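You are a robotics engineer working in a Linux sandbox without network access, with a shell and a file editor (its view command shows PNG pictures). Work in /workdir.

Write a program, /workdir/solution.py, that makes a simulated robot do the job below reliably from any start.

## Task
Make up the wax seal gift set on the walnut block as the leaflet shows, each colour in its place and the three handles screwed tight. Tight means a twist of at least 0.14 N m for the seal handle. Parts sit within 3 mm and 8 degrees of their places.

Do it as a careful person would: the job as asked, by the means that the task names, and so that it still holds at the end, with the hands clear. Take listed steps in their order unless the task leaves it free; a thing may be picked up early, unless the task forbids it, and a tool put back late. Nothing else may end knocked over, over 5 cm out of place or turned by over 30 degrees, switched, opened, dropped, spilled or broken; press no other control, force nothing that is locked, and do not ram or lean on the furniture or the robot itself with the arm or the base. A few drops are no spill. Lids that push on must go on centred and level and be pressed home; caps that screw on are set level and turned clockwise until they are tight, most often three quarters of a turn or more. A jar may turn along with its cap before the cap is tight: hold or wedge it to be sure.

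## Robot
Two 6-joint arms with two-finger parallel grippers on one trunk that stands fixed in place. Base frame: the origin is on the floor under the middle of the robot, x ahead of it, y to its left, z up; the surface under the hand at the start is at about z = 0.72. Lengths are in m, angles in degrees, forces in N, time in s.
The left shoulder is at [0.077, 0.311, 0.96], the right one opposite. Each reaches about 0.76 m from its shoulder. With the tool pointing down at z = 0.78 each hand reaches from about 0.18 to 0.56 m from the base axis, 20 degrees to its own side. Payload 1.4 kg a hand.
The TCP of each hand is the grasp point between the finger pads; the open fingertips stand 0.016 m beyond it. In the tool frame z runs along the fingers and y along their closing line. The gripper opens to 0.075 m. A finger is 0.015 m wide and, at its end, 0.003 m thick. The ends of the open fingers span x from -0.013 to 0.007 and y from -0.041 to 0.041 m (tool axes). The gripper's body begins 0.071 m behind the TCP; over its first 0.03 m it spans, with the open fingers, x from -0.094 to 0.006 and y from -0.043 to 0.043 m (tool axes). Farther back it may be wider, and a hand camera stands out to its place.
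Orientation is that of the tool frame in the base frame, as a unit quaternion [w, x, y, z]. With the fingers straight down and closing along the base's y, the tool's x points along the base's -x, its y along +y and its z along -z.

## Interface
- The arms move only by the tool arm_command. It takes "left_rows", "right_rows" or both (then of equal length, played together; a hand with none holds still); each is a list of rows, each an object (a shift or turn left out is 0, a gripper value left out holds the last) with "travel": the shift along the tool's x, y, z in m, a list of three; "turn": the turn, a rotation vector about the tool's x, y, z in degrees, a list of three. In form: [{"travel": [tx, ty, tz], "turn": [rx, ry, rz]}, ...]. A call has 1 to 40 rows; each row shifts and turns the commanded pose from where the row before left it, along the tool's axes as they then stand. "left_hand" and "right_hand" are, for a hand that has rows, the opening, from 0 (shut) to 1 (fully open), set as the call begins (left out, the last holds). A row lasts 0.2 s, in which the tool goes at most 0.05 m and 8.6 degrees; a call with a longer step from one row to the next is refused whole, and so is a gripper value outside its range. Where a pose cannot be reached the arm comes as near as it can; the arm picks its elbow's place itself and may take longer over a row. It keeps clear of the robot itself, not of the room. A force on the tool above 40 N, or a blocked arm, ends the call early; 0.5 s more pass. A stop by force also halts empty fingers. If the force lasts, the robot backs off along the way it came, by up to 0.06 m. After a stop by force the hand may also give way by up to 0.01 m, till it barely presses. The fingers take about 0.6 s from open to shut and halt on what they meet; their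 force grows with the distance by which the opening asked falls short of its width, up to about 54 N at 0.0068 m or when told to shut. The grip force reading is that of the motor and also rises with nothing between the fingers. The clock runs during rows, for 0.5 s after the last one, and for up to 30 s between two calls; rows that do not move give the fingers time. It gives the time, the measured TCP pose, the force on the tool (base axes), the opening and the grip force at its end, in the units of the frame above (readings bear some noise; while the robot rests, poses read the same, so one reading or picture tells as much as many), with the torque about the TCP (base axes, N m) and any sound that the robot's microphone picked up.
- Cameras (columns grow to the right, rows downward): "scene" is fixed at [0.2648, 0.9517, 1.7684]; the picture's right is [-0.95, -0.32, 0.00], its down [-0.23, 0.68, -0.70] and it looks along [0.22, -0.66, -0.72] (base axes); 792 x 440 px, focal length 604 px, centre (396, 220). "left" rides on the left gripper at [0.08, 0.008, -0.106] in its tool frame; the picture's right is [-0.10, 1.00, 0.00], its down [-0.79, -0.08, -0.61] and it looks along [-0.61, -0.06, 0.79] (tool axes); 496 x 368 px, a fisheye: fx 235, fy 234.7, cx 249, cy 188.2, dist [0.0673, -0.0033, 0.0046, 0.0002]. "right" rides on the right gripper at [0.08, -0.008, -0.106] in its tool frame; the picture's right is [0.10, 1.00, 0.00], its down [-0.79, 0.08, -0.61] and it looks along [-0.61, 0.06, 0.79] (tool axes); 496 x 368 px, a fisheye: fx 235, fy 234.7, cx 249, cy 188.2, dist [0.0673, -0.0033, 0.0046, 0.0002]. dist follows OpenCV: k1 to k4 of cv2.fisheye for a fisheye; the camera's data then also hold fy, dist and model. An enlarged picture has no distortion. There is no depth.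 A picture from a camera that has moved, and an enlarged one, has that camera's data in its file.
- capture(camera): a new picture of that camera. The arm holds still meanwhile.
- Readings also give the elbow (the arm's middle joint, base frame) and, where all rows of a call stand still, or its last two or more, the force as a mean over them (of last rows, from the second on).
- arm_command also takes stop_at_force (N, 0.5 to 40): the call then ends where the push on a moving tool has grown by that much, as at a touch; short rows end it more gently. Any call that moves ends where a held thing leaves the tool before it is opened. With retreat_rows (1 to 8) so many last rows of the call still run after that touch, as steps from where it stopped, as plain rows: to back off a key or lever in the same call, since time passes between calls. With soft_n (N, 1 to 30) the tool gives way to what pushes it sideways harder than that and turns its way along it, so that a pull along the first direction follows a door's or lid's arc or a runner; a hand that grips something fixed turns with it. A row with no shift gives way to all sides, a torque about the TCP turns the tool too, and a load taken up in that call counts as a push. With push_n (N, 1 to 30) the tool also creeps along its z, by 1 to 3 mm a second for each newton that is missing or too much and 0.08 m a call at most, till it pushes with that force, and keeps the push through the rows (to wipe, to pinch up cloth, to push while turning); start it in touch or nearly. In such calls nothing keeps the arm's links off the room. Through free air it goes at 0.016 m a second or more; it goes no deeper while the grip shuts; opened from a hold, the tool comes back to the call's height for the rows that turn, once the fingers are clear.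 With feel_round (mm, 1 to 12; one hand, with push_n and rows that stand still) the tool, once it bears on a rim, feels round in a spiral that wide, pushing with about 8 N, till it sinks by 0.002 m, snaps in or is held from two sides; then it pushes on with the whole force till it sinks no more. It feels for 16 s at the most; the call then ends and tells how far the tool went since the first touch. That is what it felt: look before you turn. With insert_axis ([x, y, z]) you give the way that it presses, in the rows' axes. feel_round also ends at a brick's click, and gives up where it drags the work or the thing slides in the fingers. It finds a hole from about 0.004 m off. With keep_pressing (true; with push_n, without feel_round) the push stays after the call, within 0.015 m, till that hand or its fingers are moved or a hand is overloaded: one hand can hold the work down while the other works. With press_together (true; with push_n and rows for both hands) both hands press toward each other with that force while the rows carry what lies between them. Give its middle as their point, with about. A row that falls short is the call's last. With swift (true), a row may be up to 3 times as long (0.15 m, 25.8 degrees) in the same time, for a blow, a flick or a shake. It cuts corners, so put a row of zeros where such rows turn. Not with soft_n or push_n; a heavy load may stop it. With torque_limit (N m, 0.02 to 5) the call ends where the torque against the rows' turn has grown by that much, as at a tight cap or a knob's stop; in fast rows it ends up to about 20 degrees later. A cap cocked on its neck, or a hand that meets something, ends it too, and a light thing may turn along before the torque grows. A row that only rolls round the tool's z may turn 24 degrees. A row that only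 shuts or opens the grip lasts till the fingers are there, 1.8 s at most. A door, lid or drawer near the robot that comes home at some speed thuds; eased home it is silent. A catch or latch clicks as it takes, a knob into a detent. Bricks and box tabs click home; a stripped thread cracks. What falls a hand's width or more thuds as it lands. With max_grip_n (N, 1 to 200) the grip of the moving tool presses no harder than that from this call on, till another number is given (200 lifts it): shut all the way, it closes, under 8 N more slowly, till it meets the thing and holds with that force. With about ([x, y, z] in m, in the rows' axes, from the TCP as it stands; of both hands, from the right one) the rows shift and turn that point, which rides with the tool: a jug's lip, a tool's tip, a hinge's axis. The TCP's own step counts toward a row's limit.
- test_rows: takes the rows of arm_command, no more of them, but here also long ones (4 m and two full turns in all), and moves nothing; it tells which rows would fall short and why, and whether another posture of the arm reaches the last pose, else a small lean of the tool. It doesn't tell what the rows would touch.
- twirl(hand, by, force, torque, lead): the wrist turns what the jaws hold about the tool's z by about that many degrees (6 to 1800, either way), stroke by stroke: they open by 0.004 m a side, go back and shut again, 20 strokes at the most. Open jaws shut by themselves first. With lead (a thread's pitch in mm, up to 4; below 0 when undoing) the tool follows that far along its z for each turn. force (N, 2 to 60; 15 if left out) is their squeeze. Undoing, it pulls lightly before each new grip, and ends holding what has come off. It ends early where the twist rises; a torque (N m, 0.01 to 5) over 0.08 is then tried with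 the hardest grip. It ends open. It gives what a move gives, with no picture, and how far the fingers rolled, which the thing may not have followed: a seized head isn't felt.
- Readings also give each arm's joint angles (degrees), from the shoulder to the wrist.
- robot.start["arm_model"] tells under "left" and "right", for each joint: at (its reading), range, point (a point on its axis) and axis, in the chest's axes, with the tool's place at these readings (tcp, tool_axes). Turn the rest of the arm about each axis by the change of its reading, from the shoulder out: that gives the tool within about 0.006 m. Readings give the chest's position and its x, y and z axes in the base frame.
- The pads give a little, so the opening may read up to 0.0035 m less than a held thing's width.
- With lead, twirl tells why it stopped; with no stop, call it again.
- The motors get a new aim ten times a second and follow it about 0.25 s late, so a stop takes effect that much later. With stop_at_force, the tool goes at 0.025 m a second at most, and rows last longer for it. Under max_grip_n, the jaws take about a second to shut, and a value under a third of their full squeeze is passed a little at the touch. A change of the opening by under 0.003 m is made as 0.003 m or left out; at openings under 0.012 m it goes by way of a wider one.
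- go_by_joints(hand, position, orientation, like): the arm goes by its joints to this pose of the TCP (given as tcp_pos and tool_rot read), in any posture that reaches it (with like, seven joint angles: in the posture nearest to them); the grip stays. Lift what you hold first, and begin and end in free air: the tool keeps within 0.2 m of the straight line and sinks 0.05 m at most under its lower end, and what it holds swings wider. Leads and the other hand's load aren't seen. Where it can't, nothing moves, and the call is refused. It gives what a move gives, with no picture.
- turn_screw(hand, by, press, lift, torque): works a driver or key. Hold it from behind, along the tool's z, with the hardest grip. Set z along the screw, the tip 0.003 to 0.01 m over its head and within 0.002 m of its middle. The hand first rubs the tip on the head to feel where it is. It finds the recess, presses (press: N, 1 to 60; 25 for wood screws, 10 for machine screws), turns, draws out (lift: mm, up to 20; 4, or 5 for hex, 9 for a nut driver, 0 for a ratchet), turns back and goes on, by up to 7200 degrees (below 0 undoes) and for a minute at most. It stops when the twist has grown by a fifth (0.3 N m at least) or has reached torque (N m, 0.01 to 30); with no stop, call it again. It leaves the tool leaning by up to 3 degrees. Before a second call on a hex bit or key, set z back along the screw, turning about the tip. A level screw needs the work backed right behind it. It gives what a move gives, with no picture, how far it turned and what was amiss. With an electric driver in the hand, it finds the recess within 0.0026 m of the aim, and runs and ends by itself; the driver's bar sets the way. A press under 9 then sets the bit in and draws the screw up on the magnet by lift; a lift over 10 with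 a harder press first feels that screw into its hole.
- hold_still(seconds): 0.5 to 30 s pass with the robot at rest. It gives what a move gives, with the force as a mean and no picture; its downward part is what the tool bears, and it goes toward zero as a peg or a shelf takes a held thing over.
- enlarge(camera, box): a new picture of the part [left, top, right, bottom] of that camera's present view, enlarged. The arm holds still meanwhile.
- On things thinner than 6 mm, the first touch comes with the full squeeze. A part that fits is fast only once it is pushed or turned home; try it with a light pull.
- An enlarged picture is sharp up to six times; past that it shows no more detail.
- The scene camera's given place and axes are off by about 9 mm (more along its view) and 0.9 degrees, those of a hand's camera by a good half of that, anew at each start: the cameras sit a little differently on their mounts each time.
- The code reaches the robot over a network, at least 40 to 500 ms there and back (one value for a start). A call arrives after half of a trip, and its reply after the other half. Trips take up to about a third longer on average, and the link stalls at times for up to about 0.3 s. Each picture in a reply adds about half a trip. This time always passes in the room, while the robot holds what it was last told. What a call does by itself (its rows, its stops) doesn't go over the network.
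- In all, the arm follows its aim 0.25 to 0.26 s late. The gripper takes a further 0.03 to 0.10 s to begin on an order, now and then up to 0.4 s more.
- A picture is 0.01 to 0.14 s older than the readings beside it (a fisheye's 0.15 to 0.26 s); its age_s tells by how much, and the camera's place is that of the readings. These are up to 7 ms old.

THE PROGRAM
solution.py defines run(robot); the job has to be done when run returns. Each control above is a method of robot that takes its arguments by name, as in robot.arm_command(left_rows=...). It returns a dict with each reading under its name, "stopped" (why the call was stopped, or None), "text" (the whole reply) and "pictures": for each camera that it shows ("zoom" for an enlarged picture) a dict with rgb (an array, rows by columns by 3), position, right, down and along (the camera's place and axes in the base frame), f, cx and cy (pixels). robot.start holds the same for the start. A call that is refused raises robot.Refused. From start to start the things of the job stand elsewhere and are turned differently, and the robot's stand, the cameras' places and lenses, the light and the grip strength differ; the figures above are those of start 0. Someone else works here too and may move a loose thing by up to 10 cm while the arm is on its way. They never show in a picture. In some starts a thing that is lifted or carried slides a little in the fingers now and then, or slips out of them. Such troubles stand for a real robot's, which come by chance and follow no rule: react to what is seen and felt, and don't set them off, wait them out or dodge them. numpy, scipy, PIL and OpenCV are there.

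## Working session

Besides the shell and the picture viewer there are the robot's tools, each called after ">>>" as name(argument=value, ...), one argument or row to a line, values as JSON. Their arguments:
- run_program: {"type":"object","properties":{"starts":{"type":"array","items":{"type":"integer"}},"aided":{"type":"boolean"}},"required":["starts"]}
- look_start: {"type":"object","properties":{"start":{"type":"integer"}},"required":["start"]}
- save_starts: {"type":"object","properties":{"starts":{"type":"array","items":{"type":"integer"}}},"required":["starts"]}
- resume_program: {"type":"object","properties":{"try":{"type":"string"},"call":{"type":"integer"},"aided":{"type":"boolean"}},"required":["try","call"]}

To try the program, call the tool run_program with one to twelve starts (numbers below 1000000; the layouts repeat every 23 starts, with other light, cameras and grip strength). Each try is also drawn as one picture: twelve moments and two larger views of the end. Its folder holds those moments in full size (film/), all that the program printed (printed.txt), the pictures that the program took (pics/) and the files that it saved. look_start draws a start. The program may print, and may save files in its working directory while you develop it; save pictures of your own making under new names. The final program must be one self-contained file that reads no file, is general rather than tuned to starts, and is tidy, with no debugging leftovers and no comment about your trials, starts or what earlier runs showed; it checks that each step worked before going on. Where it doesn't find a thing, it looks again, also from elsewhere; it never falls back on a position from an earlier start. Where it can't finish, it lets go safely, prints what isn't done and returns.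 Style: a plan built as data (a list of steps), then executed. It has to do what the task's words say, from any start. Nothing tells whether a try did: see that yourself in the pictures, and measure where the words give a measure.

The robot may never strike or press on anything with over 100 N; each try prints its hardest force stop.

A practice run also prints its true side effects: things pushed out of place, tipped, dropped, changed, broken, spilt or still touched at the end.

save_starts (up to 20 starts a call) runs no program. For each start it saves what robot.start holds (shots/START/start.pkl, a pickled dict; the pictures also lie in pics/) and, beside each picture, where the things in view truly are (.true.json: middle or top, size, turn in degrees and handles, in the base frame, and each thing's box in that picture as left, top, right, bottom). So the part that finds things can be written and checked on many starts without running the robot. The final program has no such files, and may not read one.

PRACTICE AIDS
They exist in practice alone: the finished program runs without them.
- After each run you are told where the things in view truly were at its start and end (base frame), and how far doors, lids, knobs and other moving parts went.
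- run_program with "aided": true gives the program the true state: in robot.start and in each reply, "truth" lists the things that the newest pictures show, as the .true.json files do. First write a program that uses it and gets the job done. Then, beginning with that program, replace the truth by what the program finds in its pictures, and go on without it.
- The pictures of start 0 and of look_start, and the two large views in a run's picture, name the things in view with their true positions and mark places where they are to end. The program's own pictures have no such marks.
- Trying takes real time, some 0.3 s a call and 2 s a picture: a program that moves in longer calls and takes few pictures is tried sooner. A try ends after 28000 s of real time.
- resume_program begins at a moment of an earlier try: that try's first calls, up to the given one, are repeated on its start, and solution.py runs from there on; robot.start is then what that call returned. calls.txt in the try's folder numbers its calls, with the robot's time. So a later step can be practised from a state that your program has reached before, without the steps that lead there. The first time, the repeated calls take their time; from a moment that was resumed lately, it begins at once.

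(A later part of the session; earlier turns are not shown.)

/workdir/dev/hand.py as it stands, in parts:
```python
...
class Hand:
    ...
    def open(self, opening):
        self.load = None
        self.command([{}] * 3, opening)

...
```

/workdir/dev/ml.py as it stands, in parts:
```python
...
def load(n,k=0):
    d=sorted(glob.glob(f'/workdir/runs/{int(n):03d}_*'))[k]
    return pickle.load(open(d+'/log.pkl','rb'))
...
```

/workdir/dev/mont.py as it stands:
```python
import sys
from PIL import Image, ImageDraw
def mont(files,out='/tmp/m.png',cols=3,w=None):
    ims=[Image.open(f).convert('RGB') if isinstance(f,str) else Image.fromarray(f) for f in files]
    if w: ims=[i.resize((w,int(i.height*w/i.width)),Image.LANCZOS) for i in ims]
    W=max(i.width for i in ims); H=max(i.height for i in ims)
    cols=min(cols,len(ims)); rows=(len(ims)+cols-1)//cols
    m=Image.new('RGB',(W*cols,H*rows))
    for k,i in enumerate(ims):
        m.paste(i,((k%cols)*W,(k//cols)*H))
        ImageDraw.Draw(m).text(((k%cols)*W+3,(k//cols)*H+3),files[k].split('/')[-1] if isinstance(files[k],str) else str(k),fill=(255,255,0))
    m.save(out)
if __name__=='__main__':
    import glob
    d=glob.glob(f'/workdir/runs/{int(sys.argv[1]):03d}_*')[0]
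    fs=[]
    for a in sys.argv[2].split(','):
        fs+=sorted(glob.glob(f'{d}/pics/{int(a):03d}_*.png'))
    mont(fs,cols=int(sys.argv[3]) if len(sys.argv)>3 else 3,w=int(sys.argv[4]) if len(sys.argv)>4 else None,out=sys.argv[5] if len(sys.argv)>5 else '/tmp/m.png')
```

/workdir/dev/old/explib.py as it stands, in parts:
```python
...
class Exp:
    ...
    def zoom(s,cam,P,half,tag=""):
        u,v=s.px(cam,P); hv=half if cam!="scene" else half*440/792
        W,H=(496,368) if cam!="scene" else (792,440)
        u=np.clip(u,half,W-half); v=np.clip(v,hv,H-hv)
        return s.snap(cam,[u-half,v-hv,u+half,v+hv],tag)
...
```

>>> run_program(
  starts=[261,262,263,264,265,266,267,268,269,270],
)

```text
start 261: the program ran to its end; ended at 1532 s after 915 calls; force stops 0; side effects: none; picture: runs/051_start261/film.png
truly, at the start (base frame, m): square seal die middle [0.423, -0.366, 0.732], turned 38.0 degrees; hexagonal seal die middle [0.648, -0.039, 0.737], turned 97.0 degrees; triangular seal die middle [0.628, 0.113, 0.741], turned -83.0 degrees; sealing wax stick middle [0.418, 0.303, 0.736], turned 85.0 degrees; sealing wax stick middle [0.513, 0.272, 0.736], turned -176.0 degrees; sealing wax stick middle [0.5, 0.367, 0.736], turned 134.0 degrees; sealing wax stick middle [0.375, 0.395, 0.727], turned 163.0 degrees; tea light middle [0.604, 0.264, 0.737], turned -147.0 degrees; seal handle middle [0.419, -0.274, 0.741], turned -138.0 degrees; seal handle middle [0.43, -0.22, 0.741], turned -111.0 degrees; seal handle middle [0.529, -0.27, 0.743], turned -154.0 degrees; walnut gift block middle [0.515, 0.025, 0.738], turned -90.0 degrees; seal set kit board middle [0.515, 0.025, 0.732], turned -90.0 degrees
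truly, at the end (base frame, m): square seal die middle [0.552, -0.014, 0.753], turned 177.0 degrees; hexagonal seal die middle [0.552, -0.074, 0.753], turned 85.0 degrees; triangular seal die middle [0.489, -0.014, 0.753], turned -92.0 degrees; sealing wax stick middle [0.516, 0.13, 0.748], turned 90.0 degrees; sealing wax stick middle [0.516, 0.101, 0.748], turned -90.0 degrees; sealing wax stick middle [0.517, 0.071, 0.748], turned 90.0 degrees; sealing wax stick middle [0.516, 0.041, 0.748], turned 90.0 degrees; tea light middle [0.481, -0.072, 0.749], turned 159.0 degrees; seal handle middle [0.552, -0.014, 0.795], turned 118.0 degrees; seal handle middle [0.552, -0.074, 0.795], turned -100.0 degrees; seal handle middle [0.484, -0.014, 0.795], turned -56.0 degrees; round stamp middle [0.46, -0.67, 0.736], turned -90.0 degrees; folded blue t-shirt middle [0.29, -0.747, 0.751], turned -89.0 degrees; folded blue t-shirt middle [0.294, -0.754, 0.73], turned -91.0 degrees
Setback on the way to the yellow handle tight on the triangular die: the yellow handle has slipped

start 262: the program ran to its end; ended at 2062 s after 1013 calls; force stops 0; side effects: none; picture: runs/051_start262/film.png
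truly, at the start (base frame, m): square seal die middle [0.613, -0.263, 0.741], turned 133.0 degrees; hexagonal seal die middle [0.428, -0.148, 0.741], turned -24.0 degrees; triangular seal die middle [0.371, 0.122, 0.732], turned 66.0 degrees; sealing wax stick middle [0.53, 0.33, 0.736], turned -92.0 degrees; sealing wax stick middle [0.382, 0.199, 0.734], turned 32.0 degrees; sealing wax stick middle [0.375, 0.401, 0.726], turned 40.0 degrees; sealing wax stick middle [0.467, 0.392, 0.736], turned 145.0 degrees; tea light middle [0.56, 0.375, 0.737], turned -84.0 degrees; seal handle middle [0.503, -0.245, 0.743], turned -175.0 degrees; seal handle middle [0.488, -0.156, 0.741], turned -23.0 degrees; seal handle middle [0.737, -0.053, 0.732], turned 7.0 degrees; walnut gift block middle [0.515, 0.025, 0.738], turned -90.0 degrees; seal set kit board middle [0.515, 0.025, 0.732], turned -90.0 degrees; folded blue t-shirt middle [0.29, -0.747, 0.751], turned -89.0 degrees; round stamp middle [0.46, -0.67, 0.736], turned -90.0 degrees; folded blue t-shirt middle [0.294, -0.754, 0.73], turned -91.0 degrees
truly, at the end (base frame, m): square seal die middle [0.553, -0.015, 0.753], turned 87.0 degrees; hexagonal seal die middle [0.553, -0.075, 0.753], turned -34.0 degrees; triangular seal die middle [0.482, -0.02, 0.753], turned 148.0 degrees; sealing wax stick middle [0.516, 0.13, 0.748], turned -90.0 degrees; sealing wax stick middle [0.516, 0.099, 0.748], turned 90.0 degrees; sealing wax stick middle [0.518, 0.069, 0.748], turned 90.0 degrees; sealing wax stick middle [0.517, 0.04, 0.748], turned 90.0 degrees; tea light middle [0.48, -0.074, 0.749], turned -127.0 degrees; seal handle middle [0.553, -0.015, 0.795], turned -104.0 degrees; seal handle middle [0.553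, -0.075, 0.795], turned -51.0 degrees; seal handle middle [0.485, -0.015, 0.795], turned 77.0 degrees; folded blue t-shirt middle [0.29, -0.747, 0.751], turned -89.0 degrees; round stamp middle [0.46, -0.67, 0.736], turned -90.0 degrees; folded blue t-shirt middle [0.294, -0.754, 0.73], turned -91.0 degrees
Setback on the way to the hexagonal die in the hexagonal pocket: the fingers have missed the hexagonal die

start 263: the program ran to its end; ended at 1755 s after 982 calls; force stops 0; side effects: none; picture: runs/051_start263/film.png
truly, at the start (base frame, m): square seal die middle [0.397, -0.039, 0.741], turned 130.0 degrees; hexagonal seal die middle [0.378, -0.215, 0.732], turned 137.0 degrees; triangular seal die middle [0.447, -0.245, 0.741], turned -139.0 degrees; sealing wax stick middle [0.465, 0.415, 0.736], turned -85.0 degrees; sealing wax stick middle [0.494, 0.328, 0.736], turned -104.0 degrees; sealing wax stick middle [0.381, 0.345, 0.734], turned 67.0 degrees; sealing wax stick middle [0.375, 0.219, 0.734], turned -105.0 degrees; tea light middle [0.507, 0.493, 0.737], turned -117.0 degrees; seal handle middle [0.588, -0.309, 0.732], turned 123.0 degrees; seal handle middle [0.714, -0.033, 0.732], turned -99.0 degrees; seal handle middle [0.387, 0.081, 0.736], turned 143.0 degrees; walnut gift block middle [0.515, 0.125, 0.738], turned -90.0 degrees; seal set kit board middle [0.515, 0.125, 0.732], turned -90.0 degrees
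truly, at the end (base frame, m): square seal die middle [0.553, 0.084, 0.753], turned 177.0 degrees; hexagonal seal die middle [0.552, 0.024, 0.753], turned 85.0 degrees; triangular seal die middle [0.482, 0.08, 0.753], turned 148.0 degrees; sealing wax stick middle [0.517, 0.23, 0.748], turned -90.0 degrees; sealing wax stick middle [0.517, 0.2, 0.748], turned -90.0 degrees; sealing wax stick middle [0.517, 0.169, 0.748], turned 90.0 degrees; sealing wax stick middle [0.518, 0.139, 0.748], turned -90.0 degrees; tea light middle [0.481, 0.027, 0.749], turned 162.0 degrees; seal handle middle [0.553, 0.084, 0.795], turned 128.0 degrees; seal handle middle [0.552, 0.024, 0.795], turned -32.0 degrees; seal handle middle [0.485, 0.084, 0.795], turned 106.0 degrees; folded blue t-shirt middle [0.29, -0.647, 0.751], turned -89.0 degrees; folded blue t-shirt middle [0.294, -0.654, 0.73], turned -91.0 degrees; round stamp middle [0.46, -0.57, 0.736], turned -90.0 degrees; walnut gift block middle [0.517, 0.124, 0.738], turned -90.0 degrees

start 264: the program ran to its end; ended at 1855 s after 1007 calls; force stops 0; side effects: none; picture: runs/051_start264/film.png
truly, at the start (base frame, m): square seal die middle [0.459, 0.029, 0.741], turned 2.0 degrees; hexagonal seal die middle [0.511, -0.04, 0.741], turned 149.0 degrees; triangular seal die middle [0.431, 0.129, 0.737], turned -119.0 degrees; sealing wax stick middle [0.426, 0.361, 0.726], turned 154.0 degrees; sealing wax stick middle [0.547, 0.32, 0.736], turned 79.0 degrees; sealing wax stick middle [0.559, 0.513, 0.734], turned -1.0 degrees; sealing wax stick middle [0.644, 0.502, 0.735], turned -139.0 degrees; tea light middle [0.504, 0.504, 0.734], turned 125.0 degrees; seal handle middle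 [0.562, -0.168, 0.741], turned 9.0 degrees; seal handle middle [0.427, -0.268, 0.732], turned -129.0 degrees; seal handle middle [0.73, -0.101, 0.732], turned 48.0 degrees; walnut gift block middle [0.565, 0.125, 0.738], turned -90.0 degrees; seal set kit board middle [0.565, 0.125, 0.732], turned -90.0 degrees
truly, at the end (base frame, m): square seal die middle [0.603, 0.084, 0.753], turned 87.0 degrees; hexagonal seal die middle [0.603, 0.024, 0.753], turned 85.0 degrees; triangular seal die middle [0.54, 0.084, 0.753], turned -92.0 degrees; sealing wax stick middle [0.567, 0.229, 0.748], turned -90.0 degrees; sealing wax stick middle [0.567, 0.199, 0.748], turned 90.0 degrees; sealing wax stick middle [0.567, 0.169, 0.748], turned -90.0 degrees; sealing wax stick middle [0.568, 0.139, 0.748], turned -90.0 degrees; tea light middle [0.531, 0.026, 0.749], turned 3.0 degrees; seal handle middle [0.603, 0.084, 0.795], turned -146.0 degrees; seal handle middle [0.603, 0.024, 0.795], turned 70.0 degrees; seal handle middle [0.535, 0.084, 0.795], turned 147.0 degrees; folded blue t-shirt middle [0.34, -0.647, 0.751], turned -89.0 degrees; folded blue t-shirt middle [0.344, -0.654, 0.73], turned -91.0 degrees; round stamp middle [0.51, -0.57, 0.736], turned -90.0 degrees
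truly, parts that move: embossing roller carrier plate slides from 0 (shut) to 250 (open) mm: 0 at the start, 0 to 0 on the way, 0 at the end

start 265: the program ran to its end; ended at 1848 s after 917 calls; force stops 0; side effects: none; picture: runs/051_start265/film.png
truly, at the start (base frame, m): square seal die middle [0.368, -0.011, 0.732], turned 105.0 degrees; hexagonal seal die middle [0.48, -0.206, 0.741], turned 106.0 degrees; triangular seal die middle [0.39, -0.306, 0.732], turned -17.0 degrees; sealing wax stick middle [0.432, 0.284, 0.736], turned -173.0 degrees; sealing wax stick middle [0.555, 0.347, 0.736], turned 179.0 degrees; sealing wax stick middle [0.429, 0.438, 0.736], turned -149.0 degrees; sealing wax stick middle [0.587, 0.429, 0.736], turned 94.0 degrees; tea light middle [0.402, 0.169, 0.737], turned -120.0 degrees; seal handle middle [0.526, -0.257, 0.743], turned -150.0 degrees; seal handle middle [0.514, -0.394, 0.732], turned -64.0 degrees; seal handle middle [0.473, -0.094, 0.741], turned -114.0 degrees; round stamp middle [0.46, -0.62, 0.736], turned -90.0 degrees; folded blue t-shirt middle [0.29, -0.697, 0.751], turned -89.0 degrees; folded blue t-shirt middle [0.294, -0.704, 0.73], turned -91.0 degrees
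truly, at the end (base frame, m): square seal die middle [0.552, 0.035, 0.753], turned 177.0 degrees; hexagonal seal die middle [0.552, -0.025, 0.753], turned 85.0 degrees; triangular seal die middle [0.481, 0.031, 0.753], turned 148.0 degrees; sealing wax stick middle [0.517, 0.18, 0.748], turned -90.0 degrees; sealing wax stick middle [0.517, 0.15, 0.748], turned 90.0 degrees; sealing wax stick middle [0.517, 0.12, 0.748], turned -90.0 degrees; sealing wax stick middle [0.517, 0.09, 0.748], turned 90.0 degrees; tea light middle [0.479, -0.024, 0.749], turned 162.0 degrees; seal handle middle [0.552, 0.035, 0.795], turned -86.0 degrees; seal handle middle [0.552, -0.025, 0.795], turned -110.0 degrees; seal handle middle [0.484, 0.035, 0.795], turned -68.0 degrees; round stamp middle [0.46, -0.62, 0.736], turned -90.0 degrees; folded blue t-shirt middle [0.29, -0.697, 0.751], turned -89.0 degrees; folded blue t-shirt middle [0.294, -0.704, 0.73], turned -91.0 degrees

start 266: the program ran to its end; ended at 1828 s after 1028 calls; force stops 0; side effects: none; picture: runs/051_start266/film.png
truly, at the start (base frame, m): square seal die middle [0.396, -0.363, 0.737], turned -138.0 degrees; hexagonal seal die middle [0.501, -0.297, 0.741], turned -133.0 degrees; triangular seal die middle [0.499, -0.241, 0.741], turned -157.0 degrees; sealing wax stick middle [0.385, 0.301, 0.735], turned -77.0 degrees; sealing wax stick middle [0.398, 0.261, 0.736], turned -94.0 degrees; sealing wax stick middle [0.557, 0.219, 0.736], turned 28.0 degrees; sealing wax stick middle [0.449, 0.414, 0.726], turned -103.0 degrees; tea light middle [0.612, 0.336, 0.737], turned 18.0 degrees; seal handle middle [0.698, -0.218, 0.732], turned -68.0 degrees; seal handle middle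 [0.479, -0.367, 0.732], turned -104.0 degrees; seal handle middle [0.439, -0.139, 0.741], turned 137.0 degrees; walnut gift block middle [0.515, 0.025, 0.738], turned -90.0 degrees; seal set kit board middle [0.515, 0.025, 0.732], turned -90.0 degrees
truly, at the end (base frame, m): square seal die middle [0.552, -0.014, 0.753], turned -3.0 degrees; hexagonal seal die middle [0.552, -0.074, 0.753], turned -95.0 degrees; triangular seal die middle [0.489, -0.014, 0.753], turned -92.0 degrees; sealing wax stick middle [0.517, 0.131, 0.748], turned -90.0 degrees; sealing wax stick middle [0.517, 0.102, 0.748], turned -90.0 degrees; sealing wax stick middle [0.517, 0.071, 0.748], turned 90.0 degrees; sealing wax stick middle [0.515, 0.041, 0.748], turned -90.0 degrees; tea light middle [0.481, -0.072, 0.749], turned -52.0 degrees; seal handle middle [0.552, -0.014, 0.795], turned -152.0 degrees; seal handle middle [0.552, -0.074, 0.795], turned -60.0 degrees; seal handle middle [0.484, -0.014, 0.795], turned -117.0 degrees; round stamp middle [0.46, -0.67, 0.736], turned -90.0 degrees; folded blue t-shirt middle [0.29, -0.747, 0.751], turned -89.0 degrees; folded blue t-shirt middle [0.294, -0.754, 0.73], turned -91.0 degrees
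Setback on the way to the hexagonal die in the hexagonal pocket: the hexagonal die has slipped
Setback on the way to the teal handle tight on the square die: the teal handle has slipped
Setback on the way to the pink handle tight on the hexagonal die: the pink handle has slipped

start 267: the program ran to its end; ended at 2251 s after 1095 calls; force stops 0; side effects: none; picture: runs/051_start267/film.png
truly, at the start (base frame, m): square seal die middle [0.437, -0.214, 0.739], turned 137.0 degrees; hexagonal seal die middle [0.665, -0.154, 0.741], turned 123.0 degrees; triangular seal die middle [0.561, -0.265, 0.732], turned -177.0 degrees; sealing wax stick middle [0.426, 0.439, 0.734], turned -84.0 degrees; sealing wax stick middle [0.629, 0.486, 0.736], turned -50.0 degrees; sealing wax stick middle [0.51, 0.509, 0.727], turned 93.0 degrees; sealing wax stick middle [0.459, 0.302, 0.736], turned -173.0 degrees; tea light middle [0.591, 0.29, 0.737], turned 105.0 degrees; seal handle middle [0.46, -0.043, 0.741], turned -87.0 degrees; seal handle middle [0.438, 0.033, 0.736], turned 113.0 degrees; seal handle middle [0.662, -0.08, 0.741], turned -36.0 degrees; walnut gift block middle [0.565, 0.125, 0.738], turned -90.0 degrees; seal set kit board middle [0.565, 0.125, 0.732], turned -90.0 degrees
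truly, at the end (base frame, m): square seal die middle [0.603, 0.084, 0.753], turned 177.0 degrees; hexagonal seal die middle [0.603, 0.024, 0.753], turned 146.0 degrees; triangular seal die middle [0.54, 0.084, 0.753], turned -92.0 degrees; sealing wax stick middle [0.567, 0.229, 0.748], turned -90.0 degrees; sealing wax stick middle [0.567, 0.198, 0.748], turned -90.0 degrees; sealing wax stick middle [0.567, 0.169, 0.748], turned 90.0 degrees; sealing wax stick middle [0.568, 0.138, 0.748], turned -90.0 degrees; tea light middle [0.532, 0.026, 0.749], turned 89.0 degrees; seal handle middle [0.603, 0.084, 0.795], turned -174.0 degrees; seal handle middle [0.603, 0.024, 0.795], turned 133.0 degrees; seal handle middle [0.535, 0.084, 0.795], turned -41.0 degrees; folded blue t-shirt middle [0.34, -0.647, 0.751], turned -89.0 degrees; folded blue t-shirt middle [0.344, -0.654, 0.73], turned -91.0 degrees; round stamp middle [0.51, -0.57, 0.736], turned -90.0 degrees
Setback on the way to the red stick in slot 1: the red stick has slipped
Setback on the way to the teal handle tight on the square die: the teal handle has slipped

start 268: the program ran to its end; ended at 1581 s after 911 calls; force stops 0; side effects: none; picture: runs/051_start268/film.png
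truly, at the start (base frame, m): square seal die middle [0.651, -0.201, 0.732], turned -79.0 degrees; hexagonal seal die middle [0.439, -0.05, 0.741], turned 39.0 degrees; triangular seal die middle [0.389, -0.139, 0.74], turned -37.0 degrees; sealing wax stick middle [0.587, 0.35, 0.736], turned 99.0 degrees; sealing wax stick middle [0.419, 0.311, 0.736], turned -110.0 degrees; sealing wax stick middle [0.454, 0.409, 0.736], turned 162.0 degrees; sealing wax stick middle [0.561, 0.293, 0.736], turned 71.0 degrees; tea light middle [0.55, 0.472, 0.737], turned -107.0 degrees; seal handle middle [0.649, -0.013, 0.738], turned 22.0 degrees; seal handle middle [0.59, -0.126, 0.743], turned 55.0 degrees; seal handle middle [0.273, -0.262, 0.732], turned -169.0 degrees; walnut gift block middle [0.515, 0.125, 0.738], turned -90.0 degrees; seal set kit board middle [0.515, 0.125, 0.732], turned -90.0 degrees
truly, at the end (base frame, m): square seal die middle [0.553, 0.086, 0.753], turned -3.0 degrees; hexagonal seal die middle [0.553, 0.026, 0.753], turned 85.0 degrees; triangular seal die middle [0.482, 0.09, 0.753], turned 28.0 degrees; sealing wax stick middle [0.517, 0.23, 0.748], turned 90.0 degrees; sealing wax stick middle [0.517, 0.2, 0.748], turned -90.0 degrees; sealing wax stick middle [0.517, 0.171, 0.748], turned 90.0 degrees; sealing wax stick middle [0.518, 0.141, 0.748], turned 90.0 degrees; tea light middle [0.48, 0.028, 0.749], turned 170.0 degrees; seal handle middle [0.553, 0.086, 0.795], turned -78.0 degrees; seal handle middle [0.553, 0.026, 0.795], turned -136.0 degrees; seal handle middle [0.485, 0.086, 0.795], turned 79.0 degrees; round stamp middle [0.46, -0.57, 0.736], turned -90.0 degrees; folded blue t-shirt middle [0.29, -0.647, 0.751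], turned -89.0 degrees; folded blue t-shirt middle [0.294, -0.654, 0.73], turned -91.0 degrees; walnut gift block middle [0.517, 0.126, 0.738], turned -90.0 degrees

start 269: the program ran to its end; ended at 1883 s after 1043 calls; force stops 0; side effects: none; picture: runs/051_start269/film.png
truly, at the start (base frame, m): square seal die middle [0.669, 0.001, 0.741], turned 178.0 degrees; hexagonal seal die middle [0.483, -0.119, 0.741], turned 158.0 degrees; triangular seal die middle [0.454, 0.09, 0.741], turned 171.0 degrees; sealing wax stick middle [0.562, 0.358, 0.736], turned 88.0 degrees; sealing wax stick middle [0.679, 0.336, 0.736], turned 12.0 degrees; sealing wax stick middle [0.634, 0.428, 0.736], turned -94.0 degrees; sealing wax stick middle [0.423, 0.22, 0.726], turned 13.0 degrees; tea light middle [0.542, 0.255, 0.737], turned 90.0 degrees; seal handle middle [0.418, -0.24, 0.732], turned -174.0 degrees; seal handle middle [0.508, -0.248, 0.741], turned 170.0 degrees; seal handle middle [0.473, -0.297, 0.739], turned -17.0 degrees; walnut gift block middle [0.565, 0.075, 0.738], turned -90.0 degrees; seal set kit board middle [0.565, 0.075, 0.732], turned -90.0 degrees
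truly, at the end (base frame, m): square seal die middle [0.603, 0.034, 0.753], turned 177.0 degrees; hexagonal seal die middle [0.603, -0.026, 0.753], turned -154.0 degrees; triangular seal die middle [0.54, 0.034, 0.753], turned -92.0 degrees; sealing wax stick middle [0.567, 0.18, 0.748], turned 90.0 degrees; sealing wax stick middle [0.568, 0.15, 0.748], turned -90.0 degrees; sealing wax stick middle [0.568, 0.12, 0.748], turned -90.0 degrees; sealing wax stick middle [0.568, 0.089, 0.748], turned 90.0 degrees; tea light middle [0.532, -0.024, 0.749], turned 46.0 degrees; seal handle middle [0.603, 0.034, 0.795], turned 142.0 degrees; seal handle middle [0.603, -0.026, 0.795], turned -128.0 degrees; seal handle middle [0.535, 0.034, 0.795], turned -164.0 degrees; folded blue t-shirt middle [0.34, -0.697, 0.751], turned -89.0 degrees; folded blue t-shirt middle [0.344, -0.704, 0.73], turned -91.0 degrees; round stamp middle [0.51, -0.62, 0.736], turned -90.0 degrees

start 270: the program ran to its end; ended at 1573 s after 910 calls; force stops 0; side effects: none; picture: runs/051_start270/film.png
truly, at the start (base frame, m): square seal die middle [0.403, -0.121, 0.741], turned 28.0 degrees; hexagonal seal die middle [0.381, -0.298, 0.732], turned -17.0 degrees; triangular seal die middle [0.458, -0.315, 0.732], turned 100.0 degrees; sealing wax stick middle [0.43, 0.366, 0.736], turned -130.0 degrees; sealing wax stick middle [0.383, 0.151, 0.734], turned 149.0 degrees; sealing wax stick middle [0.508, 0.462, 0.733], turned 132.0 degrees; sealing wax stick middle [0.377, 0.463, 0.727], turned -85.0 degrees; tea light middle [0.611, 0.392, 0.737], turned 40.0 degrees; seal handle middle [0.292, -0.17, 0.732], turned 151.0 degrees; seal handle middle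 [0.484, -0.187, 0.741], turned -158.0 degrees; seal handle middle [0.655, -0.222, 0.732], turned 87.0 degrees; walnut gift block middle [0.515, 0.075, 0.738], turned -90.0 degrees; seal set kit board middle [0.515, 0.075, 0.732], turned -90.0 degrees
truly, at the end (base frame, m): square seal die middle [0.552, 0.035, 0.753], turned -3.0 degrees; hexagonal seal die middle [0.552, -0.025, 0.753], turned 85.0 degrees; triangular seal die middle [0.482, 0.039, 0.753], turned 28.0 degrees; sealing wax stick middle [0.516, 0.18, 0.748], turned -90.0 degrees; sealing wax stick middle [0.517, 0.15, 0.748], turned -90.0 degrees; sealing wax stick middle [0.517, 0.121, 0.748], turned 90.0 degrees; sealing wax stick middle [0.516, 0.09, 0.748], turned -90.0 degrees; tea light middle [0.481, -0.023, 0.749], turned -36.0 degrees; seal handle middle [0.552, 0.035, 0.795], turned 38.0 degrees; seal handle middle [0.552, -0.025, 0.795], turned -148.0 degrees; seal handle middle [0.484, 0.035, 0.795], turned -151.0 degrees; round stamp middle [0.46, -0.62, 0.736], turned -90.0 degrees; folded blue t-shirt middle [0.29, -0.697, 0.751], turned -89.0 degrees; folded blue t-shirt middle [0.294, -0.704, 0.73], turned -91.0 degrees
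```

```bash
cd /workdir/dev; OMP_NUM_THREADS=1 python3 endv.py 51; cat endv.py; cmp ../solution.py old/final051.py && echo same
```

```text
"""endv.py RUN: the last two close-ups of each start"""
import sys,glob; from mont import mont
from PIL import Image, ImageDraw; import numpy as np
ims=[]
for d in sorted(glob.glob('/workdir/runs/%03d_start*'%int(sys.argv[1]))):
    F=sorted(glob.glob(d+'/pics/*zoom.png'),key=lambda f:int(f.split('/')[-1].split('_')[0]))
    for f in F[-2:]:
        im=Image.open(f).convert('RGB').resize((400,400)); ImageDraw.Draw(im).text((3,15),d.split('start')[-1],fill=(255,255,0)); ims.append(np.array(im))
mont(ims,cols=5,w=320)
same
```

View /tmp/m.png

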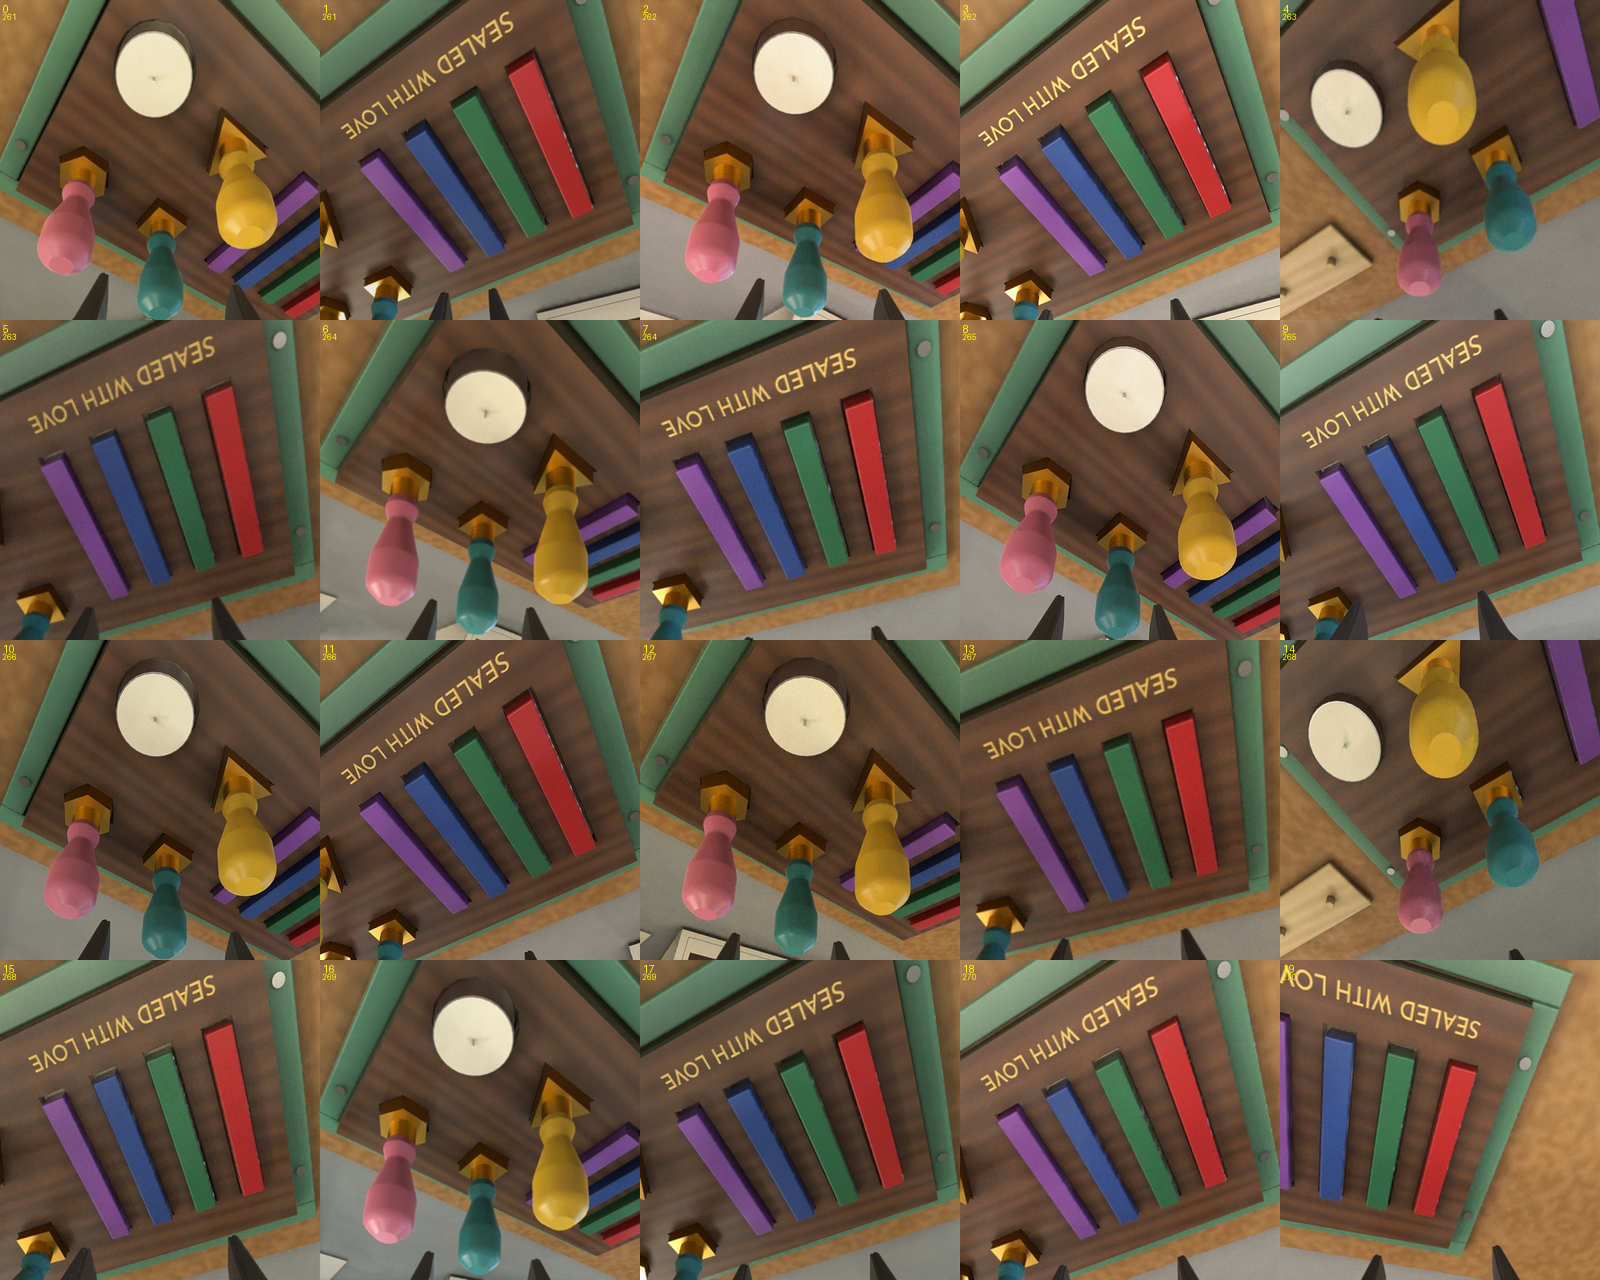

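```bash
cd /workdir/dev; ls ../runs/051_start270/pics | head -5; ls ../runs/051_start270/film; python3 - <<'E'
import glob,json,numpy as np
from PIL import Image, ImageDraw
from mont import mont
ims=[]
F=sorted(glob.glob('/workdir/runs/051_start270/pics/*zoom.png'),key=lambda f:int(f.split('/')[-1].split('_')[0]))
ims.append(np.array(Image.open(F[-3]).convert('RGB').resize((480,480))))
for d in sorted(glob.glob('/workdir/runs/051_start*')):
    f=sorted(glob.glob(d+'/pics/*scene.png'))[0]; j=json.load(open(f[:-3]+'json'))
    y={261:.025,262:.025,263:.125,264:.125,265:.075,266:.025,267:.125,268:.125,269:.075,270:.075}[int(d[-3:])]; x=.565 if int(d[-3:]) in(264,267,269) else .515
    p=np.array([x+.24,y+.2,.82])-j['position']; u=j['cx']+j['f']*(p@j['right'])/(p@j['along']); v=j['cy']+j['f']*(p@j['down'])/(p@j['along'])
    im=Image.open(f).convert('RGB').crop((int(u-120),int(v-120),int(u+120),int(v+120))).resize((480,480),Image.LANCZOS); ImageDraw.Draw(im).text((3,15),d[-3:],fill=(255,255,0)); ims.append(np.array(im))
mont(ims,cols=4,w=480)
E
```

```text
000_left.json
000_left.png
000_right.json
000_right.png
000_scene.json
00_0s.png
01_39s.png
02_92s.png
03_148s.png
04_244s.png
05_339s.png
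06_545s.png
07_766s.png
08_947s.png
09_1112s.png
10_1371s.png
11_1573s.png
```

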